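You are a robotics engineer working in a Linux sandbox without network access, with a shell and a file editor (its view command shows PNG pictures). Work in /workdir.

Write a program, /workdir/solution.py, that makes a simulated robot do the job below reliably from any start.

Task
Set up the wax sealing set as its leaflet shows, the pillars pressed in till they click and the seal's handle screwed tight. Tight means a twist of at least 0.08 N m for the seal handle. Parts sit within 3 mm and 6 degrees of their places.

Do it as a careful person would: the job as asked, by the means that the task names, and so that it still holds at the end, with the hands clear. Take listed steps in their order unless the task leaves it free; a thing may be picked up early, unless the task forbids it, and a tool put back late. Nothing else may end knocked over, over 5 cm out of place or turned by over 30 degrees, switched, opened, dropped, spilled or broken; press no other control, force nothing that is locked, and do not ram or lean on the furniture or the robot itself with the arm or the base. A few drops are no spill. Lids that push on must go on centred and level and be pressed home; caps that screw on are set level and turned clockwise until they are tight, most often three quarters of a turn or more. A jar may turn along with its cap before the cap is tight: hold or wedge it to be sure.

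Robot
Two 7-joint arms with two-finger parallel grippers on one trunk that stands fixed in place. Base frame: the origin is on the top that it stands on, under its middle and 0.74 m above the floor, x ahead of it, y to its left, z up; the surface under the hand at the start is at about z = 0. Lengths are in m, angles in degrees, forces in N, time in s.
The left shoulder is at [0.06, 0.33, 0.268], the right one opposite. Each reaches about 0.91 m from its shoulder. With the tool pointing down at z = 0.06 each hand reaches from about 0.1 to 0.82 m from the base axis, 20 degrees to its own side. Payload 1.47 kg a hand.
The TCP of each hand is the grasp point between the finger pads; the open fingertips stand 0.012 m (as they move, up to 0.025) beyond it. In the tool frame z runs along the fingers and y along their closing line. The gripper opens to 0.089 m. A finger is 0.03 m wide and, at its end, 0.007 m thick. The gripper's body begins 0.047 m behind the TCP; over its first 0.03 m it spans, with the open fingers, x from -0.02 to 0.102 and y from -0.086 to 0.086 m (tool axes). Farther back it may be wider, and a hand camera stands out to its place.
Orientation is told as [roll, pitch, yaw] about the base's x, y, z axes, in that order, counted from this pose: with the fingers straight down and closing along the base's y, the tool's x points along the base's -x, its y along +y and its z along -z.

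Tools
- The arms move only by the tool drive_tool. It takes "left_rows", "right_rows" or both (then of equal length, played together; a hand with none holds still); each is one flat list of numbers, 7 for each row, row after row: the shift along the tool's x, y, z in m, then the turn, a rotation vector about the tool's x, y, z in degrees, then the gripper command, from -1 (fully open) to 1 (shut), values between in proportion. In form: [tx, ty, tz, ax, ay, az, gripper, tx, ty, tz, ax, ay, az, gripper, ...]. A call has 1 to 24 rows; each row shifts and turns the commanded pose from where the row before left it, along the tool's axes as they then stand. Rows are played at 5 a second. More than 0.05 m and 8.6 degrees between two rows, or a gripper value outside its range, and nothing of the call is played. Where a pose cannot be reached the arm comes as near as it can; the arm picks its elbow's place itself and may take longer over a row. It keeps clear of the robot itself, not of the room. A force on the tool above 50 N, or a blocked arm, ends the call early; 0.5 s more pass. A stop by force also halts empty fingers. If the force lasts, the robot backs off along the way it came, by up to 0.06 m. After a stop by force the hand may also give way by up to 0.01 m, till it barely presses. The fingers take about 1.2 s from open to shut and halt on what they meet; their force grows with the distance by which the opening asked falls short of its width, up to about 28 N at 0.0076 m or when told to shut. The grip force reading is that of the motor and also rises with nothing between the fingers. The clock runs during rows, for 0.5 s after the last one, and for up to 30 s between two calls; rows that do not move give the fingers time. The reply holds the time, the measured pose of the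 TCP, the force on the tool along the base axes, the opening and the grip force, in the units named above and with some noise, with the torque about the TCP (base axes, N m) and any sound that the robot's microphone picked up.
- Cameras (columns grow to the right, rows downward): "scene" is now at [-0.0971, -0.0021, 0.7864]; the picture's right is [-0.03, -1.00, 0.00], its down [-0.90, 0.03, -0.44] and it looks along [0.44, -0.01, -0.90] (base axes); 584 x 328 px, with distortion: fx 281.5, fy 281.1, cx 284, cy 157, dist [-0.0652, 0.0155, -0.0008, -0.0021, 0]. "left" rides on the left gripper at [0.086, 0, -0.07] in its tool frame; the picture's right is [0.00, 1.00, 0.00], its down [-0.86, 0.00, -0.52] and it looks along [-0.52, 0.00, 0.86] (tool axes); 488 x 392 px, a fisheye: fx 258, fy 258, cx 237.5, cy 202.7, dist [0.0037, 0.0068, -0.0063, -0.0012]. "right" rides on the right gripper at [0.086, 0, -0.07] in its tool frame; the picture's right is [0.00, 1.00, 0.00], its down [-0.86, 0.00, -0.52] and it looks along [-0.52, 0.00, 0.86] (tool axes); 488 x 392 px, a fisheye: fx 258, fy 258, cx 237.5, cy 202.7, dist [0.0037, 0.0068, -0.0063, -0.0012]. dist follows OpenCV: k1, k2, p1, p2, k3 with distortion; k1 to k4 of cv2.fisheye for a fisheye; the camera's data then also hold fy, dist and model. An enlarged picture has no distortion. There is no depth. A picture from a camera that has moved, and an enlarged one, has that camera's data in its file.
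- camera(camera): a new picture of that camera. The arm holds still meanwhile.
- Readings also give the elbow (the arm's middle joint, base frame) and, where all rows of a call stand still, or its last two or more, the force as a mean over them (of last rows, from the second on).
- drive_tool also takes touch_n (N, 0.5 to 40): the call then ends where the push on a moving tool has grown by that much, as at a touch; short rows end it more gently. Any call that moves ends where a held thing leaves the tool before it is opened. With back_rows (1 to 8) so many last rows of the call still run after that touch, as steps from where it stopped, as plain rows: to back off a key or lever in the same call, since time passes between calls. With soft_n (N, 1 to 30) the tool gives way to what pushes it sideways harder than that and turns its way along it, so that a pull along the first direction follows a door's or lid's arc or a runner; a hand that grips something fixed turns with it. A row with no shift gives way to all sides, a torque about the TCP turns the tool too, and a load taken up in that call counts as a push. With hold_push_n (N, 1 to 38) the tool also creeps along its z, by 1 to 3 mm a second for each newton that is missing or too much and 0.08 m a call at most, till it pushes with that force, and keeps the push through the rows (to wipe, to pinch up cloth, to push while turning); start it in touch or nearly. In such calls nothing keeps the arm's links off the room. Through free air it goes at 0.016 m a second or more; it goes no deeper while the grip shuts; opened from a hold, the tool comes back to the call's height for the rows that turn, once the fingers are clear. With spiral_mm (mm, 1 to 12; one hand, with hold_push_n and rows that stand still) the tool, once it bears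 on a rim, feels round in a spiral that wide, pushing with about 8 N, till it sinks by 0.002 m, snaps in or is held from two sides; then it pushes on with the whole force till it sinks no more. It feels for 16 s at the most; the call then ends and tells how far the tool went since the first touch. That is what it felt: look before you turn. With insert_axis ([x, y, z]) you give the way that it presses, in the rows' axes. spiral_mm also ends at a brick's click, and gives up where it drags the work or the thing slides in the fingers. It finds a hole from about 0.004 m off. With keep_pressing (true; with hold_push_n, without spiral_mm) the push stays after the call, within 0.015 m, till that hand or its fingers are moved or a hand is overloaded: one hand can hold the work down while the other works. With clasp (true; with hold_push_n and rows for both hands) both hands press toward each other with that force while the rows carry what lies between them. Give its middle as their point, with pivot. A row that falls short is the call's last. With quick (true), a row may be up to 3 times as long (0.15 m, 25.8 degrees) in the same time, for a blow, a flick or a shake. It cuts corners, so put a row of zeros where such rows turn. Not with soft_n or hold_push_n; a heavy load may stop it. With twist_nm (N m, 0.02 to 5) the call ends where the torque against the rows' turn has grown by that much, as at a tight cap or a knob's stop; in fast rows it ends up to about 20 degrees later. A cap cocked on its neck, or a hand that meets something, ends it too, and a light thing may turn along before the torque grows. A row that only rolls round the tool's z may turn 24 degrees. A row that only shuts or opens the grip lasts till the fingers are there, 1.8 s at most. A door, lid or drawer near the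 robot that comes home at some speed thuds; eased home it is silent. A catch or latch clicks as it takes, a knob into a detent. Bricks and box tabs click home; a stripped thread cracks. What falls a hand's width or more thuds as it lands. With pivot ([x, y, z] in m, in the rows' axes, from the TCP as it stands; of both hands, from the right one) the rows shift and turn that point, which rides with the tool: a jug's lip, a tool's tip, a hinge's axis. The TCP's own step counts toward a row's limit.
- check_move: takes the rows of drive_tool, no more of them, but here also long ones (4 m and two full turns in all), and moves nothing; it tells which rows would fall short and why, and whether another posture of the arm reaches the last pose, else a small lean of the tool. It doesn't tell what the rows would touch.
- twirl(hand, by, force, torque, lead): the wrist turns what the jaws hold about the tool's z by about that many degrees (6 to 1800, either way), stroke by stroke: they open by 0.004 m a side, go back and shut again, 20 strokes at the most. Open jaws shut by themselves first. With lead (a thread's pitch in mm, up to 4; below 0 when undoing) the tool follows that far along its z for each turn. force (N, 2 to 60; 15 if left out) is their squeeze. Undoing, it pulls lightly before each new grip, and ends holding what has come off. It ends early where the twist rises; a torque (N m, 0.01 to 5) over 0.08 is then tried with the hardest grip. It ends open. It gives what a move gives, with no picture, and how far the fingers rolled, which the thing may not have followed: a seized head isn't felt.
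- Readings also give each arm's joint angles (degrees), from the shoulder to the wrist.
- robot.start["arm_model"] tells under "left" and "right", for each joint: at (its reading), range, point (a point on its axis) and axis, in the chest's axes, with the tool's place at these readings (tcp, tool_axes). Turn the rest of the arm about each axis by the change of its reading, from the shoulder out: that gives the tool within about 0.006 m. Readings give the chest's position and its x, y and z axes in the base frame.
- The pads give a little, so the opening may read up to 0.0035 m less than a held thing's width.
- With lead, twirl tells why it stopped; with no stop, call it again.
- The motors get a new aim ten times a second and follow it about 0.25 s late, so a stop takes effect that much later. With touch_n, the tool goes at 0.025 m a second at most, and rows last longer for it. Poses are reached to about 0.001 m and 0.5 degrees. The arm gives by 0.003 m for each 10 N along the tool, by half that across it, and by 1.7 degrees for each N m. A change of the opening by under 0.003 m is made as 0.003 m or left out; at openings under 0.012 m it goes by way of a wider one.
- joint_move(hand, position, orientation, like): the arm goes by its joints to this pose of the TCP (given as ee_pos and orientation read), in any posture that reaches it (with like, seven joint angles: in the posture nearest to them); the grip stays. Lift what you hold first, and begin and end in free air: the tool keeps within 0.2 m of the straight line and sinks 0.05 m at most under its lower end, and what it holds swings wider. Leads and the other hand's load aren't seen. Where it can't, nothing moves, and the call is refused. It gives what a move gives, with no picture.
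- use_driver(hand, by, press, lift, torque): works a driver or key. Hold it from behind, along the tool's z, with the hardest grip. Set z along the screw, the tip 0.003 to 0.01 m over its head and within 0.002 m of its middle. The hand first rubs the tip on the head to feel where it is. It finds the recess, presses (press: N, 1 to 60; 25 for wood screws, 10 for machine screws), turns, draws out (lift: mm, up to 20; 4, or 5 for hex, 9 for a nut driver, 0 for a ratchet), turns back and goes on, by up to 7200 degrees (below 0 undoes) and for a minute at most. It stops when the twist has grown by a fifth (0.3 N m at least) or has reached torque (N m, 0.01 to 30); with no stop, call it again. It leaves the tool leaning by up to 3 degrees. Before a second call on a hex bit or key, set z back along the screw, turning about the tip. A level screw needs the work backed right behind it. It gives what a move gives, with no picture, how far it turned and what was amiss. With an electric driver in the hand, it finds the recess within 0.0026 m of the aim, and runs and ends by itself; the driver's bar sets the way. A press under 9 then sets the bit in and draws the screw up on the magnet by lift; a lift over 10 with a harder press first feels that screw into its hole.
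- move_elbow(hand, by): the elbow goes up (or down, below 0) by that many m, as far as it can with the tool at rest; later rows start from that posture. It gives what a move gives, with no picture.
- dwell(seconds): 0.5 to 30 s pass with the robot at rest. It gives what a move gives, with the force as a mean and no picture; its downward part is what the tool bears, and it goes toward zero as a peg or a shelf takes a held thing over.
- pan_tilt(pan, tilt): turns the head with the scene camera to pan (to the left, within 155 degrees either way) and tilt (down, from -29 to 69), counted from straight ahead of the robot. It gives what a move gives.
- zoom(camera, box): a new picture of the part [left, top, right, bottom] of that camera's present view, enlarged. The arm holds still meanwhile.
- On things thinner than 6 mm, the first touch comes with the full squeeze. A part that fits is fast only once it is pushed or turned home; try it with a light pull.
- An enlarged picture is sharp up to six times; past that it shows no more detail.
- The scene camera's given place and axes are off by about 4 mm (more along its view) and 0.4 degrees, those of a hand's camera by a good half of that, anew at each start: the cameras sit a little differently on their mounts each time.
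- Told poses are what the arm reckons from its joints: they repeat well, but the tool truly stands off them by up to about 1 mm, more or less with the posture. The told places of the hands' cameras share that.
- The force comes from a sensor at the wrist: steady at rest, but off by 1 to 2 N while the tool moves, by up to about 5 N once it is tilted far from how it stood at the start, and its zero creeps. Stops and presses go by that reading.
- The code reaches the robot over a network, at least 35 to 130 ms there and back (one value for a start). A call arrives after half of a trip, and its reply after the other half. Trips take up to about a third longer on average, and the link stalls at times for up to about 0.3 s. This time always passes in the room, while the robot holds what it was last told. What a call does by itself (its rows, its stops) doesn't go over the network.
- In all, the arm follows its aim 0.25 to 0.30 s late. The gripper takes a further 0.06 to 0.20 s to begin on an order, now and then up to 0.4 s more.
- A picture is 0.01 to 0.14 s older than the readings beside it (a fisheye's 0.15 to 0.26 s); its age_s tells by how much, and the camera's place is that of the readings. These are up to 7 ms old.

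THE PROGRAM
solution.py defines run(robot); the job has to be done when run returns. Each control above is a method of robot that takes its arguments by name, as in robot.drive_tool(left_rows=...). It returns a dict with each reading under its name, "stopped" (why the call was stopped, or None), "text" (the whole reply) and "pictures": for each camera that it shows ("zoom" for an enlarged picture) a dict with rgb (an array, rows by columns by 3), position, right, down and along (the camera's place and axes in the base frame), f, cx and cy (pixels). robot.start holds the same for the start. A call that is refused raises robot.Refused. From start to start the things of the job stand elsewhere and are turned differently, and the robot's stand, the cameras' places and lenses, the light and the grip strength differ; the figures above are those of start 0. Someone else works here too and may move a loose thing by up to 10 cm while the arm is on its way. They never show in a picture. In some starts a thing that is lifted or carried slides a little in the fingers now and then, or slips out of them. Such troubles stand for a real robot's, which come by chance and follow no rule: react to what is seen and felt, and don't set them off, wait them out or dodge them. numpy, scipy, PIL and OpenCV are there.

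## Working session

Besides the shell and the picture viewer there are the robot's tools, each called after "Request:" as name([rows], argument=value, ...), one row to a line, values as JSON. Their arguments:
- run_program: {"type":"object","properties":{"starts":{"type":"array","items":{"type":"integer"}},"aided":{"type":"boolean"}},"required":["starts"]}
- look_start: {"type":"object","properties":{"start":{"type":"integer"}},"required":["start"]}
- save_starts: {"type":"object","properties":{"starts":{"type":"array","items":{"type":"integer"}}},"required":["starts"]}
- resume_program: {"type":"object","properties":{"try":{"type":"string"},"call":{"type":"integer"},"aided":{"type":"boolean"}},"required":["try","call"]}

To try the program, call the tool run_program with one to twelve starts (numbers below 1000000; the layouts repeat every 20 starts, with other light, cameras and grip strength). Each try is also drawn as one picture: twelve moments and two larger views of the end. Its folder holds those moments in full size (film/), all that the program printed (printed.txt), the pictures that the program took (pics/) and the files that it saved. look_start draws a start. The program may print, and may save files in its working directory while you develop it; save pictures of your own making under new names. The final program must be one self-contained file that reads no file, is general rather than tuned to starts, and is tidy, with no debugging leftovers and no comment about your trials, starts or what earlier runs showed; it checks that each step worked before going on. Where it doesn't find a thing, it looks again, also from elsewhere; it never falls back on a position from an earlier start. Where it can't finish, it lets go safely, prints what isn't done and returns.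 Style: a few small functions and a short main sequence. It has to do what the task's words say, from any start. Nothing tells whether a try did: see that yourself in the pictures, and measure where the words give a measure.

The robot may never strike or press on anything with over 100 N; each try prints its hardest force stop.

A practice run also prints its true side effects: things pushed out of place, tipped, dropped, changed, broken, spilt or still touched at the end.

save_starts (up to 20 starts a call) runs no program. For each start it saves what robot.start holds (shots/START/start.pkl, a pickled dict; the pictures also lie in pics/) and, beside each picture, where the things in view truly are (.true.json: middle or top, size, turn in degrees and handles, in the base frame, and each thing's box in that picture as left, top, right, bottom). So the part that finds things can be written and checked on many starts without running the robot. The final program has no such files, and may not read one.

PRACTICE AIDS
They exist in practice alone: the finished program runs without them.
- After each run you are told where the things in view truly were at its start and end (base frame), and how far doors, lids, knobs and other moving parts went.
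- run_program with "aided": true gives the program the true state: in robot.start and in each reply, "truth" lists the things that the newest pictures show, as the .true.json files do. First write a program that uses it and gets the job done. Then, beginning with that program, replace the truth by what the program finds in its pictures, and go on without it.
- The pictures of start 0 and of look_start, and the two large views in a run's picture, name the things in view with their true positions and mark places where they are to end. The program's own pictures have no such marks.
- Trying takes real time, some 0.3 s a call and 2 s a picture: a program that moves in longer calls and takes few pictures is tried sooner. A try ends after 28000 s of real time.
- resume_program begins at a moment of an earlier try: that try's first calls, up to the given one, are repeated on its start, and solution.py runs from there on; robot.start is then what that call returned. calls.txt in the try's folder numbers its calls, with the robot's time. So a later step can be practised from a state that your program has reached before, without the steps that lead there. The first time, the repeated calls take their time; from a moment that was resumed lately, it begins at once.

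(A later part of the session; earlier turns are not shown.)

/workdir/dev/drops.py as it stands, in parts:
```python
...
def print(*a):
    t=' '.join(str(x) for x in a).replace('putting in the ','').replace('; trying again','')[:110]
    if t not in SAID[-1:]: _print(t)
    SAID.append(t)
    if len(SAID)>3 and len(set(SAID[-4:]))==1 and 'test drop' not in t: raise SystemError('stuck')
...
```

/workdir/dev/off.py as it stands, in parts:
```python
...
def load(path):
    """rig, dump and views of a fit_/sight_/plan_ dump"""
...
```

```bash
cd /workdir; cat src/g_job.py src/h_main.py
```

```text
# ---------------------------------------------------------------- planning a move

STEEPEST = 61
RELEASE = 0.009
# How deep the fingers bite and with which sides of their pads, how much wider than the part they open,
# and what room they keep from other things.
ROOMY = (0.01, 0.007, 0.005, 0.003), (), (0.018, 0.01), 0.0008
TIGHT = (0.005, 0.003, 0.0015), (0, -1, 1), (0.01, 0.006), 0.0008
GRAZING = (0.003, 0.0015), (0, -1, 1), (0.005,), -0.0025


@dataclass
class Move:
    arm: Arm
    grasp: np.ndarray             # the tool's pose in the part's frame
    width: float
    gap: float                    # how much wider the fingers open
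    goal: np.ndarray = None       # the part's pose at the end
    final: bool = True


def grasps(part, ends, bites, sides):
    """Tool poses in the part's frame, each with the width to grip and how poor a hold it gives. The pinch lies by
    the bite within the pad's end, and within the side that is lower at one of the ends of the move, or a given one."""
    for rank, (point, width, rolls) in enumerate(part.pinches):
        frames = [spin(Z, yaw) @ spin(X, roll) @ DOWN for roll in rolls for yaw in range(0, 360, min(part.step, 180))]
        frames = (np.array(frames)[:, None] @ [spin(Y, lean) for lean in np.arange(-180, 180, 7.5)]).reshape(-1, 3, 3)
        for R in frames[np.sort(np.unique(frames.round(3) + 0.0, axis=0, return_index=True)[1])]:
            slopes, _, downs = np.transpose([T[2, :3] @ R for T in ends])
            if -downs.max() > np.cos(np.radians(STEEPEST)):
                for (order, side), bite in product(enumerate(dict.fromkeys([*np.clip(2 * slopes, -1, 1).round(1), *sides])), bites):
                    offset = (0.0155 - max(bite, 0.004)) * side, 0, bite - tip_reach(width)
                    yield pose(point + R @ offset, R), width, 2 * rank + 2 * order + 0.012 / bite + 5 * (point[0] * R[0, 0] > 0)


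def free_spots(rig, part):
    """Points on the board with room around them for the part and the fingers, the handiest first."""
    reach = 0.085 if part in (LADLE, STOVE) else 0.06

    def cost(point):
        free = rig.clearance(around(point + 0.01 * Z, reach / 2), [part.name, "board", "table"]) + reach / 2
        near = min(np.hypot(*(point - arm.points[0])[:2]) for arm in rig.arms)
        return 30 * max(0, reach - free) + 4 * max(0, 0.3 - near) + abs(point[0] - 0.29) + 0.3 * abs(point[1])

    chosen = []
    for point in sorted(apply(rig.place_of("board"), box(range(-270, 271, 15), range(-90, 91, 15), (8,))), key=cost):
        if len(chosen) < 6 and all(np.linalg.norm(point - earlier) > 0.05 for earlier in chosen):
            chosen.append(point)
    return chosen


class Planner:
    """Finds grips and stopovers that get a part to its seat."""

    def __init__(self, rig, part):
        self.rig, self.part, self.known, self.spots = rig, part, {}, free_spots(rig, part)
        self.bites, self.sides, self.gaps, self.room = ROOMY

    def fits(self, arm, tool, width, gap):
        """Whether the hand has room at this pose, shut or opened by the gap, and on its way back, and the arm gets there."""
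        def has_room():
            shut, opened = (hand_shape(round(1000 * opening)) for opening in (width, width + gap))
            back = [tool @ pose(-depth * Z) for depth in (0.02, 0.04)]
            ways = [(opened, tool), (shut, tool)] + [(opened, T) for T in (*back, shifted(back[1], 0.05 * Z))]
            return (apply(tool, shut.cloud)[:, 2].min() > self.room
                    and all(self.rig.room(hand, T, [self.part.name]) > self.room for hand, T in ways))

        def gets_there():
            return all(self.rig.reaches(arm, T) for T in (tool, tool @ pose(-0.04 * Z), shifted(tool, 0.09 * Z)))

        place = (tool.round(3) + 0.0).tobytes()
        region = (tool[:3] * (30, 30, 30, 60)).round().astype(int).tobytes()
        for key, test in (((place, width, gap, self.room), has_room), ((region, arm), gets_there)):
                self.known[key] = test()
            if not self.known[key]:
                return False
        return True

    def transfers(self, T, goals, final):
        """Ways for one hand to take the part from T to one of the goals, which lie the same way up; the handiest first."""
        options, ends = [], (T, goals[0])
        strain = {arm: 8 * sum(arm.strain(end[:3, 3]) for end in ends) for arm in self.rig.arms}
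        tools = {arm: T[:3, :3].T @ arm.tool[:3, 0] for arm in self.rig.arms}
        for grasp, width, flaw in grasps(self.part, ends, self.bites, self.sides):
            leans = np.degrees(np.arccos(np.clip([-end[2] @ grasp[:, 2] for end in ends], -1, 1)))
            for arm in self.rig.arms if leans[1] < self.part.lean + 1 or not final else ():
                effort = leans @ leans / 400 + strain[arm] - tools[arm] @ grasp[:3, 0] / 3
                options.append((flaw + effort + 15 * self.rig.missed.count(width), arm, grasp, width))
        for _, arm, grasp, width in sorted(options, key=lambda option: option[0]):
            if self.fits(arm, T @ grasp, width, self.gaps[-1]):
                gap = next(gap for gap in self.gaps if self.fits(arm, T @ grasp, width, gap))
                for goal in sorted(goals, key=lambda goal: 3 * abs(goal[0, 2]) - (goal @ grasp)[0, 0]):
                    if self.fits(arm, goal @ grasp, width, RELEASE):
                        yield Move(arm, grasp, width, gap, goal, final)

    def stopovers(self, T):
        """For each tilt and free spot, the poses in which the part can be set down there; one that stands
        on its head can be tipped to any side."""
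        shape, sides = self.part.shape, range(0, 360, 45 if self.part.step == 15 and T[2, 2] < -0.99 else 360)
        for point, R in product(self.spots, [spin(Y, tilt) @ spin(Z, side) for tilt in self.part.tilts for side in sides]):
            centred = pose(-(R @ shape.middle) * (1, 1, 0) - (shape.corners @ R[2]).min() * Z, R)
            poses = [pose(point, spin(Z, a)) @ centred for a in range(0, 360, 30)]
            poses = [T for T in poses if self.rig.clearance(apply(T, shape.points), [self.part.name, "board"]) > 0.004]
            yield from [poses] if poses else []

    def first_move(self, T, stops):
        """The first move of a way from T to the seat by so many stopovers, at which the part may land a little off."""
        part = self.part
        if not stops:
            home = self.rig.place_of(FOOT.name) @ part.seat
            return next(self.transfers(T, [home @ turn(Z, a) for a in range(0, 360, part.step)], True), None)
        for goals in self.stopovers(T):
            for move in islice(self.transfers(T, goals, False), 3):
                landings = [pose(move.goal[:3, 3] + (0.003 * s, 0.003 * s, 0), spin(Z, 4 * s) @ move.goal[:3, :3]) for s in (1, -1)]
                if all(self.first_move(landing, stops - 1) for landing in landings):
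                    return move
        return None

    def plan(self):
        for (self.bites, self.sides, self.gaps, self.room), stops in product((ROOMY, TIGHT, GRAZING), range(3)):
            move = self.first_move(self.rig.place_of(self.part.name), stops)
            if move:
                return move
        self.rig.shunned.clear()
        raise Trouble(f"the {self.part.name} can't be gripped where it lies")


# ---------------------------------------------------------------- handling

def grip(rig, part, move):
    """Takes hold of the part, after a last look from just above it."""
    arm, grasp, T, arm.span = move.arm, move.grasp, rig.place_of(part.name), move.width
    rig.park(rig.other(arm))
    arm.jaws(move.width + move.gap)
    rig.travel(arm, T @ grasp @ pose(-0.04 * Z))
    view = rig.picture(arm.side, around(apply(T, part.shape.middle), part.shape.radius + 0.01), part.name)
    seen, score = best_fit(part.shape, [view], [T], np.array([0.002, 0.002, 0, 0, 0, 0]), 8,
                           lambda near: 20 * np.linalg.norm((near - T)[:3, 3]), doubt=(0.002, 0.002, 1e-5, 0.01, 0.01, 0.3), reach=0.003)
    note('last look', mm(inverse(T) @ seen), round(score, 2), round(view.edges(part.shape, seen, 0.001)[4].sum(), 2))
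    if score < 0.25 * view.edges(part.shape, seen, 0.001)[4].sum():
        rig.aim = None
        raise Trouble(f"the {part.name} is no longer where it was")
    tool = seen @ grasp
    arm.slide(tool @ pose(-0.03 * Z), within=0.0005)
    if not arm.creep(tool, 5, 0.002) or np.linalg.norm((arm.tool - tool)[:3, 3]) < 0.007:
        arm.jaws(0)
    say(arm, 'gripped')
    if not arm.holds():
        rig.missed.append(move.width)
        arm.withdraw(move.width + move.gap)
        raise Trouble(f"the fingers missed the {part.name}")
    hold = inverse(arm.tool) @ seen
    squared = swing(hold[:3, :3] @ grasp[:3, 1], Y) @ hold[:3, :3]
    pinch = apply(grasp, 0.018 * Z)
    arm.load, arm.source = (part, pose(apply(hold, pinch) * (1, 0, 1) - squared @ pinch, squared)), arm.tool
    del rig.things[part.name]


def let_go(rig, arm):
    part, hold = arm.load
    rig.things[part.name], arm.load = (part.shape, arm.tool @ hold), None
    arm.withdraw(arm.span + RELEASE)


def sight(rig, arm):
    """Measures where the held part is with all three cameras, each set right by how it sees what takes the part."""
    part, hold = arm.load
    if not arm.holds():
        raise Trouble(f"the {part.name} slipped out of the fingers")
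    base, T, views = STOVE if part is LADLE else FOOT, arm.tool @ hold, []
    place, close = rig.place_of(base.name), around(apply(T, part.shape.middle), part.shape.radius + 0.01)
    for camera in (arm.side, rig.other(arm).side, "scene"):
        view = rig.picture(camera, np.vstack([close, apply(place, base.shape.corners)]), part.name)
        score = rig.anchor(view, base.name)
        note(' ', camera, round(score, 2), mm(inverse(place) @ view.camera @ inverse(view.told @ rig.mounts[camera]) @ place))
        if camera == arm.side:
            wide, view = view, rig.picture(camera, close, part.name)
            T, view.camera = wide.camera @ inverse(view.camera) @ T, wide.camera
        views += [view] * int(score > 0.3)
    if len(views) < 2:
        rig.doubted = True
        raise Trouble(f"the {base.name} is no longer where it was")
    seen, score = best_fit(part.shape, views, [shifted(T, d * Z) for d in (0, -0.004, 0.004, -0.008)],
                           penalty=lambda slid: 8 * abs(slid[2, 3] - T[2, 3]), doubt=(0.002, 0.001, 0.003, 0.5, 3, 0.5),
                           axes=swing(arm.tool[:3, 2], -Z) @ arm.tool[:3, :3])
    note('sight', mm(inverse(arm.tool @ hold) @ seen), deg(inverse(T) @ seen), round(score, 2))
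    if score < 0.25:
        raise Trouble(f"the {part.name} has shifted in the fingers")
    arm.load = part, inverse(arm.tool) @ seen


def insert(rig, arm, goal):
    """Lowers the held part until it is seen in its seat; where it lands on the rim, aims anew and then feels round."""
    part = arm.load[0]
    for attempt in range(5):
        sight(rig, arm)
        tool = goal @ inverse(arm.load[1])
        error = (arm.tool @ arm.load[1] - goal)[:3, 3]
        note('error', (1000 * error).round(1))
        if rig.fast or error[2] < 0.002 and np.hypot(*error[:2]) < 0.002:
            return
        arm.slide(shifted(tool, (part.entry + 0.003) * Z), within=0.0003)
        arm.creep(shifted(tool, -0.003 * (part is not LADLE) * Z), 3 if part is LADLE else 6)
        note('touch', mm(inverse(goal) @ arm.tool @ arm.load[1]), arm.read('wrist_force'))
        if attempt and part is not LADLE and arm.holds() and (arm.tool - tool)[2, 3] > 0.002:
            r = arm.rest(5, hold_push_n=8, spiral_mm=3, insert_axis=(-arm.tool[2, :3]).tolist())
            note('spiral', mm(inverse(goal) @ arm.tool @ arm.load[1]), str(r['stopped'])[:70])
    raise Trouble(f"the {part.name} does not go in")


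def carry(rig, part):
    """Takes the part to its seat, or a step towards it."""
    move = Planner(rig, part).plan()
    note('plan', move.arm.side, move.final, mm(move.grasp), deg(move.grasp @ pose(R=DOWN)), move.width, move.gap, mm(move.goal))
    arm = move.arm
    grip(rig, part, move)
    arm.slide(shifted(arm.tool, (0.006 + part.entry) * Z), step=0.005, within=0.003)
    rig.fast, tool = False, move.goal @ inverse(arm.load[1])
    rig.travel(arm, shifted(tool, (0.012 + part.entry * move.final) * Z))
    if move.final:
        insert(rig, arm, move.goal)
    else:
        arm.creep(shifted(tool, -0.004 * Z), 3)
    if part is KNOB and move.final:
        screw(rig, arm)
    let_go(rig, arm)


def recover(rig, arm):
    """After a mishap: puts back what the hand still holds, or notes where it fell, and gets clear."""
    if arm.load and arm.holds():
        with suppress(Trouble):
            rig.travel(arm, shifted(arm.source, 0.025 * Z))
        arm.creep(arm.source if np.linalg.norm((arm.tool - arm.source)[:2, 3]) < 0.01 else shifted(arm.tool, -arm.tool[2, 3] * Z), 3)
        let_go(rig, arm)
    elif arm.load:
        (part, hold), arm.load = arm.load, None
        rig.things[part.name] = part.shape, pose((arm.tool @ hold)[:3, 3] * (1, 1, 0)) @ part.rests[-1]
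    rig.park(arm)


# ---------------------------------------------------------------- fastening

def from_above(rig, part, point, opening):
    """An arm and a pose with the fingers straight down at the point."""
    for arm in rig.by_ease(point):
        for tool in sorted((upright(point, yaw) for yaw in range(0, 360, 30)), key=lambda T: -arm.tool[:3, 0] @ T[:3, 0]):
            if rig.reaches(arm, tool) and rig.room(hand_shape(opening), tool, [part.name]) > 0.001:
                return arm, tool
    rig.shunned.clear()
    raise Trouble(f"no hand gets over the {part.name}")


def press(rig, part):
    """Pushes a pillar down with shut fingers until it clicks. The arm gives sideways under load, which would
    cock the pillar, so each step also takes that drift back."""
    arm, tool = from_above(rig, part, apply(rig.place_of(part.name), (0.062 + tip_reach(0)) * Z), 0)
    rig.park(rig.other(arm))
    arm.jaws(0)
    rig.travel(arm, shifted(tool, 0.015 * Z))
    arm.slide(shifted(tool, 0.004 * Z), within=0.0005)
    if not arm.creep(shifted(tool, -0.004 * Z), 3):
        raise Trouble(f"the fingers missed the top of {part.name}")
    start, zero, steps = arm.tool, arm.read("wrist_force")[2], []
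    while not rig.fast and arm.read("wrist_force")[2] - zero < 42 and len(steps) < 40:
        steps.append((start - arm.tool)[:3, 3] * (1, 1, 0) - 0.0015 * Z)
        if arm.play([shifted(arm.tool, steps[-1])] * 3)["stopped"]:
            steps = []
            break
    note('pressed', len(steps), arm.read('wrist_force'), mm(inverse(start) @ arm.tool), rig.fast)
    arm.drive(line(arm.tool, shifted(arm.tool, 0.015 * Z - sum(steps)), 0.005))
    if not rig.fast:
        rig.aim, rig.things[part.name] = None, (part.shape, rig.place_of(part.name) @ part.shape.over)
        raise Trouble(f"{part.name} does not click with this end down")


def screw(rig, arm):
    """Turns the handle on until the twist rises, and then tries it once more."""
    stops = 0
    for _ in range(5):
        reply = rig.call("twirl", hand=arm.side, by=90 if stops else 900, force=20, torque=0.14, lead=1000 * PITCH)
        note('twirl', reply['stopped'], reply.get('fingers rolled'), reply.get('strokes'), arm.read('ee_pos'), arm.read('wrist_force'))
        arm.grip = 1 - 2 * float(arm.read("grip_width")) / OPEN
        stops = stops + 1 if "twist" in (reply["stopped"] or "") else 0
        if stops == 2:
            rig.fast = True
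            return


def fasten(rig, part):
    """Presses or screws a seated part home where it needs that; tells whether it is done."""
    if part in PILLARS and not rig.fast:
        press(rig, part)
    if part is KNOB and not (rig.fast and off_seat(rig, part)[2, 3] < 0.0017 - THREAD):
        T, rig.fast = rig.place_of(part.name), False
        point, width, _ = part.pinches[0]
        arm, tool = from_above(rig, part, apply(T, point) + (tip_reach(width) - 0.01) * Z, 40)
        grip(rig, part, Move(arm, inverse(T) @ tool, width, 0.04 - width))
        screw(rig, arm)
        let_go(rig, arm)
        return False
    return True


# ---------------------------------------------------------------- the job

def in_place(rig, part):
    """Looks whether the part sits in its seat; where it seems just off, measures it once more against the slate."""
    if rig.doubted:
        locate(rig, FOOT)
        rig.doubted = False
    locate(rig, part)
    if not seated(rig, part) and np.linalg.norm(off_seat(rig, part)[:3, 3]) < 0.015:
        locate(rig, FOOT)
        locate(rig, part, anchored=True)
    note('==', part.name, 'seat', mm(off_seat(rig, part)), deg(off_seat(rig, part)), seated(rig, part))
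    return seated(rig, part)


def persist(rig, step, what):
    """Repeats a step, getting clear after each mishap, until it tells that it is done."""
    rig.shunned, rig.missed, rig.fast = [], [], False
    for _ in range(16):
        try:
            if step():
                return
        except Trouble as trouble:
            print(f"{what}: {trouble}; trying again")
            note('TROUBLE', what, trouble)
            rig.shunned += [rig.aim, (rig.aim[0], rig.aim[0].tool)] if rig.aim else []
            for arm in rig.arms:
                with suppress(Trouble):
                    recover(rig, arm)
    raise Trouble(f"{what} did not work out")


def install(rig, part):
    def step():
        return fasten(rig, part) if in_place(rig, part) else carry(rig, part)
    rig.placed = [other for other in rig.placed if other is not part]
    checkpoint(rig, part.name)
    persist(rig, step, f"putting in the {part.name}")
    rig.placed.append(part)


def run(robot):
    rig = Rig(robot)
    try:
        persist(rig, lambda: get_bearings(rig), "finding the set")
        for part in (CANDLE, *PILLARS, CANDLE, STOVE, LADLE, SEAL, KNOB):
            install(rig, part)
        if not in_place(rig, LADLE):
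            install(rig, STOVE)
            install(rig, LADLE)
        print("The set stands as its leaflet shows.")
    except Trouble as trouble:
        print(f"Gave up, as {trouble}. Not done:", ", ".join(part.name for part in PARTS if part not in rig.placed) or "the last check")
    for arm in rig.arms:
        with suppress(Trouble):
            recover(rig, arm)
```

```bash
cd /workdir; ls dev; cat dev/help.py dev/build.sh dev/p.py dev/drops.py dev/off.py dev/u1.py dev/u2.py dev/u5.py dev/u6.py dev/ev.sh dev/ed.py; ls runs | tail -30
```

```text
base.py
build.sh
col.py
col2.py
col3.py
collect.py
collect2.py
drops.py
ed.py
ev.sh
help.py
last.py
lg.sh
m.png
m1.py
m2.png
m2.py
m3.py
mont.py
none.py
off.py
p.py
rig0.py
sg.sh
shp.py
shp2.py
sol_018.py
t1.py
t10.py
t11.py
t12.py
t13.py
t14.py
t15.py
t2.py
t3.py
t4.py
t5.py
t6.py
t7.py
t8.py
t9.py
u1.py
u2.py
u3.py
u4.py
u5.py
u6.py
u7.py
u8.py
viz.py
x.py


import pickle, time
def save(pic,name): pickle.dump(pic,open(name+'.pkl','wb'))
def mm(T): return (T[:3,3]*1000).round(1)
def deg(T): return np.degrees(rotvec(T[:3,:3])).round(1)
LOG=[]; CALLS=[0]
def note(*a): open('log.txt','a').write(f'[{CALLS[0]}] '+' '.join(str(x) for x in a)+'\n')
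def truth(rig,name): return [t for t in rig.robot.start['truth'] if t['name']==name]
_call=Rig.call
def call(self,name,**o):
    CALLS[0]+=1
    r=_call(self,name,**o)
    h=re.findall(r'^heard: .*',r['text'],re.M)
    if h: note('HEARD',h,name)
    if r.get('stopped') and 'changed by as much' not in r['stopped']: note('STOP',name,r['stopped'][:200])
    return r
Rig.call=call
SHAPES={k:v for k,v in globals().items() if isinstance(v,Shape)}
def checkpoint(g,tag):
    names={id(v):k for k,v in SHAPES.items()}
    pickle.dump(dict(things={k:(names[id(s)],T) for k,(s,T) in g.things.items()},mounts=g.mounts,tints=g.tints,head=g.head,fast=g.fast,placed=[p.name for p in g.placed],start=g.robot.start,
        arms=[(a.grip,a.load and (a.load[0].name,a.load[1])) for a in g.arms],calls=CALLS[0]),open(f'ck_{CALLS[0]}.pkl','wb'))
    note('CHECKPOINT',tag,g.last['time_s'],'cpu',round(time.process_time()))
def restore(robot,path):
    D=pickle.load(open(path,'rb')); now=robot.start; robot.start=D['start']; g=Rig(robot); g.last=now if 'left_ee_pos' in now else robot.dwell(seconds=0.5)
    g.things={k:(SHAPES[s],T) for k,(s,T) in D['things'].items()}; g.mounts,g.tints,g.head,g.fast=D['mounts'],D['tints'],D['head'],D['fast']; CALLS[0]=D['calls']; g.placed=[p for p in PARTS if p.name in D['placed']]
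    for a,(grip,load) in zip(g.arms,D['arms']):
        a.grip=grip; a.load=load and (next(p for p in PARTS if p.name==load[0]),load[1])
    return g
def say(arm,tag):
    L=arm.rig.last; h=arm.side
    note(' ',tag,L['time_s'],'z',L[h+'_ee_pos'],'w',L[h+'_grip_width'],'F',L[h+'_wrist_force'],'M',L[h+'_ft_torque'],(L['stopped'] or '')[:90])
_call2=Rig.call
def call2(self,name,**o):
    r=_call2(self,name,**o)
    if name not in ('zoom','camera','check_move'):
        side=o.get('hand') or ('left' if 'left_rows' in o else 'right')
        with open('trace.txt','a') as f:
            f.write(f"{CALLS[0]} {name} {side} n={len(o.get(side+'_rows',()))//7} {r.get(side+'_ee_pos')} {r.get(side+'_orientation')} q={r.get(side+'_joint angles')} w={r.get(side+'_grip_width')} F={r.get(side+'_wrist_force')} {o.get('position','')} {np.round(o.get('like',()))}\n")
            for l in r['text'].split('\n'):
                if not re.match(r'(time_s|left_|right_|chest|head pan|$)',l): f.write('      '+l[:400]+'\n')
    return r
Rig.call=call2
# dumps for offline work
import copy
_pic=Rig.picture; RAW=[]
_View=View.__init__
def View_init(self,picture,mount,tint,screens):
    _View(self,picture,mount,tint,screens); self.raw=(picture,mount,tint,[(shape_name(s),T) for s,T in screens])
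def shape_name(s):
    for k,v in SHAPES.items():
        if v is s: return k
    return int(round(2000*min(abs(s.pieces[3][1][:,1]))))
View.__init__=View_init
def state(g):
    return dict(things={k:(shape_name(s),T) for k,(s,T) in g.things.items()},mounts=g.mounts,tints=g.tints,head=g.head,last={k:v for k,v in g.last.items() if k!='pictures'},
        loads=[a.load and (a.load[0].name,a.load[1],a.span) for a in g.arms],shunned=[(a.side,T) for a,T in g.shunned],truth=TRUTH[0])
TRUTH=[None]
def picture2(self,*a,**k):
    v=_pic(self,*a,**k); RAW.append(v.raw); del RAW[:-6]; return v
Rig.picture=picture2
_call3=Rig.call
def call3(self,name,**o):
    r=_call3(self,name,**o)
    if name=='zoom' and 'truth' in r: TRUTH[0]=r['truth']
    return r
Rig.call=call3
DUMP=True
_sight,_close_fit,_plan=sight,close_fit,Planner.plan
def sight(rig,arm):
    st=state(rig); RAW.clear()
    try: _sight(rig,arm)
    finally:
        if DUMP: pickle.dump(dict(st,truth=TRUTH[0],side=arm.side,raw=list(RAW),result=arm.load[1]),open(f'sight_{CALLS[0]}.pkl','wb'))
def close_fit(rig,part,views,T):
    r=_close_fit(rig,part,views,T)
    if DUMP: pickle.dump(dict(state(rig),part=part.name,raw=[v.raw for v in views],prior=T,result=r),open(f'fit_{CALLS[0]}.pkl','wb'))
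    return r
def plan2(self):
    t0=time.process_time()
    if DUMP: pickle.dump(dict(state(self.rig),part=self.part.name),open(f'plan_{CALLS[0]}.pkl','wb'))
    try: return _plan(self)
    finally:
        if time.process_time()-t0>5: note('plantime',round(time.process_time()-t0))
Planner.plan=plan2
#!/bin/bash
cd /workdir; cat src/[a-h]_*.py dev/help.py "$@" > solution.py; python3 -c "import ast;ast.parse(open('solution.py').read())"
DROP={p.name:1 for p in PARTS}; DROP.update({'die':2,'handle':2}); ORDER=[CANDLE,PILLARS[0],SEAL,KNOB]; RESUME=None
# test harness: lets go of the first carries of some parts on the way
import os
_drive=Arm.drive
HR=np.random.default_rng(int(time.time()*1000)%100000+os.getpid())
def drive(self,path):
    if self.load and DROP.get(self.load[0].name,0)>0 and len(path)>2 and np.hypot(*(path[-1]-path[0])[:2,3])>0.03:
        DROP[self.load[0].name]-=1
        k=int(HR.integers(0,max(1,len(path)*0.8)))
        rows,last=[],self.tool
        for i,T in enumerate((path+[path[-1]]*4)[:min(k+4,24)]):
            st=inverse(last)@T; rows+=[*st[:3,3],*np.degrees(rotvec(st[:3,:3])),self.grip if i<k else 1-2*(self.span+0.008)/OPEN]; last=T
        self.grip=rows[-1]
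        self.rig.call('drive_tool',**{self.side+'_rows':[float(v) for v in rows]})
        note('DROPPED',self.load[0].name,self.read('ee_pos'))
        raise Trouble('test drop')
    return _drive(self,path)
Arm.drive=drive
_print=print; SAID=[]
def print(*a):
    t=' '.join(str(x) for x in a).replace('putting in the ','').replace('; trying again','')[:110]
    if t not in SAID[-1:]: _print(t)
    SAID.append(t)
    if len(SAID)>3 and len(set(SAID[-4:]))==1 and 'test drop' not in t: raise SystemError('stuck')
if ORDER:
    def run(robot):
        rig=restore(robot,RESUME) if RESUME else Rig(robot)
        try:
            if not RESUME: persist(rig, lambda: get_bearings(rig), "finding the set")
            for part in ORDER: install(rig,part)
            print('all done')
        except (Trouble,SystemError) as t: _print('gave up',t)
import sys,json,pickle,glob,time,numpy as np
sys.path.insert(0,'/workdir')
import solution as S
from solution import *
from PIL import Image
S.note=lambda *a:None
def pic(path):
    d=json.load(open(path[:-4]+'.json')); d={k:(np.array(v) if isinstance(v,list) else v) for k,v in d.items()}
    d['rgb']=np.array(Image.open(path).convert('RGB')); return d
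def truths(s):
    out={}
    for f in glob.glob(f'/workdir/shots/{s%20}/pics/*.true.json'):
        for t in json.load(open(f))['things']: out[t['name'],tuple(t['centre'])]=t
    return list(out.values())
def tr(s,name): return [t for t in truths(s) if name in t['name']]
def ckpt(run,call=None):
    fs=sorted(glob.glob(f'/workdir/runs/{run}/ck_*.pkl'),key=lambda f:int(f.split('ck_')[1][:-4]))
    fs=[f for f in fs if call is None or int(f.split('ck_')[1][:-4])<=call]
    class Rb:
        Refused=Exception
        def dwell(s,**k): return s.start
    r=Rb(); r.start=pickle.load(open(fs[-1],'rb'))['start']
    return restore(r,fs[-1])
def zooms(run):
    """call number -> picture file"""
    calls=[l.split() for l in open(f'/workdir/runs/{run}/calls.txt')]
    return dict(zip([int(c[0]) for c in calls if c[-1]=='zoom'],sorted(glob.glob(f'/workdir/runs/{run}/pics/*_zoom.png'),key=lambda f:int(f.split('/')[-1].split('_')[0]))))
def views_at(run,call,rig,subject,side,n=2):
    z=zooms(run); ks=[k for k in z if k<=call][-n:]
    return [View(pic(z[k]),rig.mounts[side],rig.tints[side],rig.screens(subject)) for k in ks]
def draw(views,items,path='/tmp/a.png',scale=1.5):
    ims=[]
    for v in views:
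        im=cv2.resize(v.rgb.clip(0,255).astype('uint8'),None,fx=scale,fy=scale)
        for (shape,T),c in zip(items,[(0,255,0),(255,0,255),(0,255,255),(255,255,0)]):
            p,_=shape.outline(apply(inverse(T),v.camera[:3,3]))
            for x,y in (v.pixels(apply(T,p))+0.5)*scale: cv2.circle(im,(int(x),int(y)),1,c,-1)
        ims.append(im)
    h=max(i.shape[0] for i in ims)
    Image.fromarray(np.hstack([np.pad(i,((0,h-i.shape[0]),(0,0),(0,0))) for i in ims])).save(path)
def shp(n): return SHAPES[n] if isinstance(n,str) else hand_shape(n)
def load(path):
    """rig, dump and views of a fit_/sight_/plan_ dump"""
    import os
    D=pickle.load(open(path,'rb')); run=path.split('/')[-2]
    g=ckpt(run); g.things={k:(shp(s),T) for k,(s,T) in D['things'].items()}; g.mounts,g.tints,g.head,g.last=D['mounts'],D['tints'],D['head'],D['last']
    for a,l in zip(g.arms,D['loads']):
        a.load=l and (next(p for p in PARTS if p.name==l[0]),l[1]); a.span=l[2] if l else 0
    g.shunned=[(g.arms[s=='right'],T) for s,T in D['shunned']]
    vs=[View(p,m,t,[(shp(s),T) for s,T in sc]) for p,m,t,sc in D.get('raw',[])]
    part=next((p for p in PARTS+[FOOT] if p.name==D.get('part')),None)
    return g,D,vs,part
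S.DUMP=False
import sys; sys.path.insert(0,'/workdir/dev')
from off import *
g,D,vs,part=load(sys.argv[1])
T,sc=D['result']; print(mm(T),sc,mm(D['prior']))
T2,s2=fit(part.shape,vs,D['prior']); print(mm(T2),angle(T2[:3,2],Z),s2)
draw(vs,[(part.shape,T),(part.shape,T2)])
import sys; sys.path.insert(0,'/workdir/dev')
from off import *
np.set_printoptions(suppress=True,linewidth=200)
for f in sys.argv[1:]:
    g,D,vs,part=load('/workdir/runs/'+f)
    T,sc=D['result']; t0=time.time()
    T2,s2=S._close_fit(g,part,vs,D['prior'])
    print(f,part.name,'old',mm(T),round(angle(T[:3,2],Z),1),round(sc,2),'new',mm(T2),round(angle(T2[:3,2],Z),1),round(s2,2),round(time.time()-t0,1))
import sys; sys.path.insert(0,'/workdir/dev')
from off import *
np.set_printoptions(suppress=True,linewidth=200,precision=3)
for f in sys.argv[1:]:
    g,D,vs,part=load('/workdir/runs/'+f); g.shunned=[]; remember(g,part,g.place_of(part.name)); t0=time.time(); P=Planner(g,part); T=g.place_of(part.name)
    try: m=S._plan(P); print(f,part.name,round(angle(T[:3,2],Z)),m.arm.side,m.final,mm(m.grasp),'lean',round(angle(-Z,(T@m.grasp)[:3,2])),round(angle(-Z,(m.goal@m.grasp)[:3,2])),m.width,m.gap,P.room,mm(m.goal),round(angle(m.goal[:3,2],Z)),round(time.time()-t0))
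    except Trouble as e: print(f,e,round(time.time()-t0))
import sys; sys.path.insert(0,'/workdir/dev')
from off import *
ims=[]
for a in sys.argv[1:]:
    run,k=a.split(':'); z=zooms(run); k=max(x for x in z if x<=int(k)); im=Image.open(z[k]).convert('RGB'); im.thumbnail((480,480)); ims.append(im)
n=min(4,len(ims)); o=Image.new('RGB',(480*n,480*((len(ims)+n-1)//n)))
for i,im in enumerate(ims): o.paste(im,(i%n*480,i//n*480))
o.save('/tmp/a.png')
#!/bin/bash
# events digest: run [from call] [to call]
grep "DROPPED\|TROUBLE\|pressed\|\] plan\|\] fit \|gripped\|last look\|STOP.*limit\|HEARD.*thud" /workdir/runs/$1/log.txt | awk -v a=${2:-0} -v b=${3:-99999} '{n=substr($1,2)+0; if(n>=a&&n<=b) print}' | sed 's/  */ /g; s/\[ /[/g; s/ \]/]/g; s/putting in the //; s/gripped [0-9.]* z/gripped/; s/ M \[.*//' | cut -c1-${4:-135}
def sub(p,pairs):
    p='/workdir/src/'+p; s=open(p).read()
    for a,b in pairs:
        assert s.count(a)==1,(p,a,s.count(a))
        s=s.replace(a,b)
    open(p,'w').write(s)
def between(p,a,b,new):
    p='/workdir/src/'+p; s=open(p).read(); i=s.index(a); j=s.index(b,i) if b else len(s)
    open(p,'w').write(s[:i]+new+s[j:])
026_start17
026_start4
026_start5
026_start6
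026_start7
026_start8
027_start5
028_start5
029_start5
030_start8
031_start11
032_start11
033_start14
033_start17
034_start14
034_start17
034_start3
034_start5
035_start0
035_start13
035_start5
035_start8
036_start1
036_start2
036_start4
036_start6
037_start10
037_start12
037_start7
037_start9
```

```bash
cd /workdir; ls runs/037_start12 | grep -v "^ck_\|sight_" | tr '\n' ' '; dev/ev.sh 037_start12 255 300; cat dev/t10.py dev/t11.py; python3 - <<'E'
import json,glob
for s in range(20):
    for f in glob.glob(f'/workdir/shots/{s}/pics/*scene*.true.json'):
        for t in json.load(open(f))['things']:
            if 'die' in t['name']: print(s,{k:v for k,v in t.items() if k not in('box','name')})
E
```

```text
calls.txt film film.png fit_127.pkl fit_131.pkl fit_153.pkl fit_170.pkl fit_201.pkl fit_246.pkl fit_273.pkl fit_278.pkl fit_283.pkl fit_292.pkl fit_298.pkl fit_56.pkl fit_76.pkl fit_83.pkl fit_96.pkl log.txt pics plan_131.pkl plan_170.pkl plan_201.pkl plan_278.pkl plan_283.pkl plan_292.pkl plan_298.pkl plan_56.pkl plan_96.pkl printed.txt solution.py trace.txt [260] pressed 10 [-0.4 2.4 25.] [0.2 -0.1 1.3] True
[273] fit die [239.4 -397.7 16.2] 134.7 0.68
[278] fit die [239.3 -397.6 16.5] 136.2 0.64
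[278] TROUBLE die the die can't be gripped where it lies
[283] fit die [239.6 -397.9 16.8] 134.9 0.68
[283] TROUBLE die the die can't be gripped where it lies
[292] fit die [239.7 -398.2 16.9] 135.0 0.66
[292] TROUBLE die the die can't be gripped where it lies
[298] fit die [239.6 -398.1 17.] 135.0 0.67
import sys; sys.path.insert(0,'/workdir/dev')
from off import *
class Fake:
    def __init__(s,n): s.start=pickle.load(open(f'/workdir/shots/{n}/start.pkl','rb'))
NAMES={'tea light':'tea light','stove plate':'stove plate','spoon':'melting spoon','die':'seal die','handle':'seal handle'}
def world(s):
    g=Rig(Fake(s)); b,l,f=tr(s,'board')[0],tr(s,'leaflet')[0],tr(s,'slate')[0]
    B=pose((*b['centre'][:2],0),spin(Z,b['yaw']))
    g.things.update(board=(BOARD,B),holders=(HOLDERS,B),leaflet=(LEAFLET,pose((*l['centre'][:2],0),spin(Z,l['yaw']))@pose((0,-0.1,0))))
    g.things[FOOT.name]=SLATE,pose((*f['centre'][:2],0.008),spin(Z,f['yaw']))
    return g
def settle(g,part,c,R):
    T=pose(np.array(c)-R@part.shape.middle,R)
    return T
def candidates(g,part,t):
    """poses that agree with the told yaw and tilt, the one that penetrates least first"""
    out=[]
    for a in range(0,360,10):
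        for b in range(0,360,10):
            R=spin(Z,a)@spin(Y,t['tilt'])@spin(Z,b)
            if t['tilt'] and abs((np.degrees(np.arctan2(R[1,0],R[0,0]))-t['yaw']+180)%360-180)>6: continue
            if not t['tilt']: R=spin(Z,t['yaw'])
            T=settle(g,part,t['centre'],R); P=apply(T,part.shape.points[::3])
            lo,hi=t['foot_top_z']; size=np.array(t['size'])
            ext=np.abs(R[2])@size/2
            out.append((-min(g.clearance(P,[k for k in g.things if k not in('table','board')]),0)+0.3*abs(ext-(hi-lo)/2),T))
            if not t['tilt']: return [T]
    return [T for _,T in sorted(out,key=lambda o:o[0])]
def fill(g,s):
    for p in PARTS:
        t=tr(s,'pillar')[PILLARS.index(p)] if p in PILLARS else (tr(s,NAMES[p.name]) or [None])[0]
        if t is None: print(s,'no truth',p.name); continue
        remember(g,p,candidates(g,p,t)[0])
def chain_(g,p):
    out=[]
    for k in range(4):
        t0=time.time()
        try: m=Planner(g,p).plan()
        except Trouble: out.append(f'FAIL({time.time()-t0:.0f}s)'); break
        T=g.place_of(p.name)
        k,q=min(enumerate(p.pinches),key=lambda kq:np.linalg.norm(kq[1][0]-apply(m.grasp,0.018*Z))); bite=round(1000*((m.grasp[:3,3]-q[0])@m.grasp[:3,2]+tip_reach(m.width)),1)
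        out.append(f"{m.arm.side[0]}{angle((T@m.grasp)[:3,2],-Z):.0f}/{angle((m.goal@m.grasp)[:3,2],-Z):.0f}b{bite:g}"+(f'g{1000*m.gap:.0f}' if m.gap<.018 else '')+(f'p{k}' if k else '')+(f'({time.time()-t0:.0f}s)' if time.time()-t0>2 else ''))
        remember(g,p,m.goal)
        if m.final: break
    remember(g,p,g.place_of(FOOT.name)@p.seat)
    return '' if len(out)==1 and re.match(r'.0/0b(10|5|3)$',out[0]) else '>'.join(out)
if __name__=='__main__':
  for s in map(int,sys.argv[1:]):
    g=world(s); fill(g,s)
    print(s,' '.join(n+':'+c for n,c in [(p.name[:2],chain_(g,p)) for p in PARTS if p.name in g.things] if c),flush=True)
import sys; sys.path.insert(0,'/workdir/dev')
from t10 import *
rng=np.random.default_rng(int(sys.argv[1])); n=0; fails=0
for s in map(int,sys.argv[2:]):
    g=world(s); fill(g,s)
    for p in PARTS:
        T0=g.place_of(p.name); home=g.place_of(FOOT.name)@p.seat
        for kind in ('moved','dropped'):
          if p in PILLARS[1:3]: continue
          for _ in range(200):
            rest=p.rests[-1] if (p in PILLARS or p is KNOB or p is STOVE or (p is SEAL and kind=='dropped' and rng.random()<.5)) else p.rests[0]
            c=apply(T0,p.shape.middle) if kind=='moved' else T0[:3,3]+(home-T0)[:3,3]*rng.random()
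            a=rng.uniform(0,6.28); c=c+rng.uniform(0.03,0.1)*np.array([np.cos(a),np.sin(a),0])*(1 if kind=='moved' else 0.4)
            R=spin(Z,rng.uniform(0,360))@rest[:3,:3]; T=pose(c-R@p.shape.middle,R); T[2,3]-=apply(T,p.shape.corners)[:,2].min()
            P=apply(T,p.shape.points); loc=apply(inverse(g.place_of('board')),P)
            if ((abs(loc[:,0])<.31)&(abs(loc[:,1])<.12)).any(): T[2,3]+=0.008
            if g.clearance(apply(T,p.shape.points),[p.name,'board','table'])>0.001 and g.clearance(apply(T,p.shape.middle)[None],[p.name,'board','table'])>0: break
          remember(g,p,T); gap=g.clearance(apply(T,p.shape.points),[p.name,'board','table'])
          r=chain_(g,p); n+=1
          if 'FAIL' in r or r.count('>')>2: fails+=1; print(s,p.name,kind,(1000*apply(T,p.shape.middle)).round(),'tilt',round(angle(T[:3,2],Z)),'axis',T[:2,2].round(1),'gap',round(1000*gap),r,flush=True)
print(n,fails)
0 {'centre': [0.198, -0.214, 0.02], 'size': [0.024, 0.024, 0.023], 'yaw': -129.0, 'tilt': 0, 'foot_top_z': [0.008, 0.031]}
1 {'centre': [0.164, -0.288, 0.02], 'size': [0.024, 0.024, 0.023], 'yaw': -121.0, 'tilt': 0, 'foot_top_z': [0.008, 0.031]}
2 {'centre': [0.312, -0.301, 0.015], 'size': [0.024, 0.024, 0.023], 'yaw': -153.0, 'tilt': 22, 'foot_top_z': [0.0, 0.03]}
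3 {'centre': [0.133, -0.134, 0.02], 'size': [0.024, 0.024, 0.023], 'yaw': -143.0, 'tilt': 0, 'foot_top_z': [0.008, 0.031]}
4 {'centre': [0.219, -0.227, 0.02], 'size': [0.024, 0.024, 0.023], 'yaw': 114.0, 'tilt': 0, 'foot_top_z': [0.008, 0.031]}
5 {'centre': [0.204, -0.096, 0.02], 'size': [0.024, 0.024, 0.023], 'yaw': -9.0, 'tilt': 0, 'foot_top_z': [0.008, 0.031]}
6 {'centre': [0.33, -0.287, 0.02], 'size': [0.024, 0.024, 0.023], 'yaw': 57.0, 'tilt': 0, 'foot_top_z': [0.008, 0.031]}
7 {'centre': [0.205, -0.322, 0.02], 'size': [0.024, 0.024, 0.023], 'yaw': -153.0, 'tilt': 0, 'foot_top_z': [0.008, 0.031]}
8 {'centre': [0.211, -0.11, 0.016], 'size': [0.024, 0.024, 0.023], 'yaw': -119.0, 'tilt': 26, 'foot_top_z': [0.0, 0.032]}
9 {'centre': [0.202, -0.318, 0.02], 'size': [0.024, 0.024, 0.023], 'yaw': 99.0, 'tilt': 0, 'foot_top_z': [0.008, 0.031]}
10 {'centre': [0.254, -0.187, 0.02], 'size': [0.024, 0.024, 0.023], 'yaw': -113.0, 'tilt': 0, 'foot_top_z': [0.008, 0.031]}
11 {'centre': [0.194, -0.389, 0.02], 'size': [0.024, 0.024, 0.023], 'yaw': -158.0, 'tilt': 0, 'foot_top_z': [0.008, 0.031]}
12 {'centre': [0.238, -0.395, 0.016], 'size': [0.024, 0.024, 0.023], 'yaw': -161.0, 'tilt': 44, 'foot_top_z': [-0.001, 0.033]}
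13 {'centre': [0.175, -0.204, 0.02], 'size': [0.024, 0.024, 0.023], 'yaw': 54.0, 'tilt': 0, 'foot_top_z': [0.008, 0.031]}
14 {'centre': [0.193, -0.165, 0.02], 'size': [0.024, 0.024, 0.023], 'yaw': 55.0, 'tilt': 0, 'foot_top_z': [0.008, 0.031]}
15 {'centre': [0.284, -0.266, 0.02], 'size': [0.024, 0.024, 0.023], 'yaw': 9.0, 'tilt': 0, 'foot_top_z': [0.008, 0.031]}
16 {'centre': [0.164, -0.247, 0.02], 'size': [0.024, 0.024, 0.023], 'yaw': 152.0, 'tilt': 0, 'foot_top_z': [0.008, 0.031]}
17 {'centre': [0.312, -0.372, 0.02], 'size': [0.024, 0.024, 0.023], 'yaw': -37.0, 'tilt': 0, 'foot_top_z': [0.008, 0.031]}
18 {'centre': [0.392, -0.253, 0.02], 'size': [0.024, 0.024, 0.023], 'yaw': -107.0, 'tilt': 0, 'foot_top_z': [0.008, 0.031]}
19 {'centre': [0.183, -0.195, 0.02], 'size': [0.024, 0.024, 0.023], 'yaw': 110.0, 'tilt': 0, 'foot_top_z': [0.008, 0.031]}
```

```bash
cd /workdir; python3 dev/u1.py runs/037_start12/fit_273.pkl
```

```text
[ 239.4 -397.7   16.2] 0.678807550615123 [ 244.2 -394.5   26.2]
[ 239.6 -394.5   22.2] 94.61729586222647 0.22022455490983306
```

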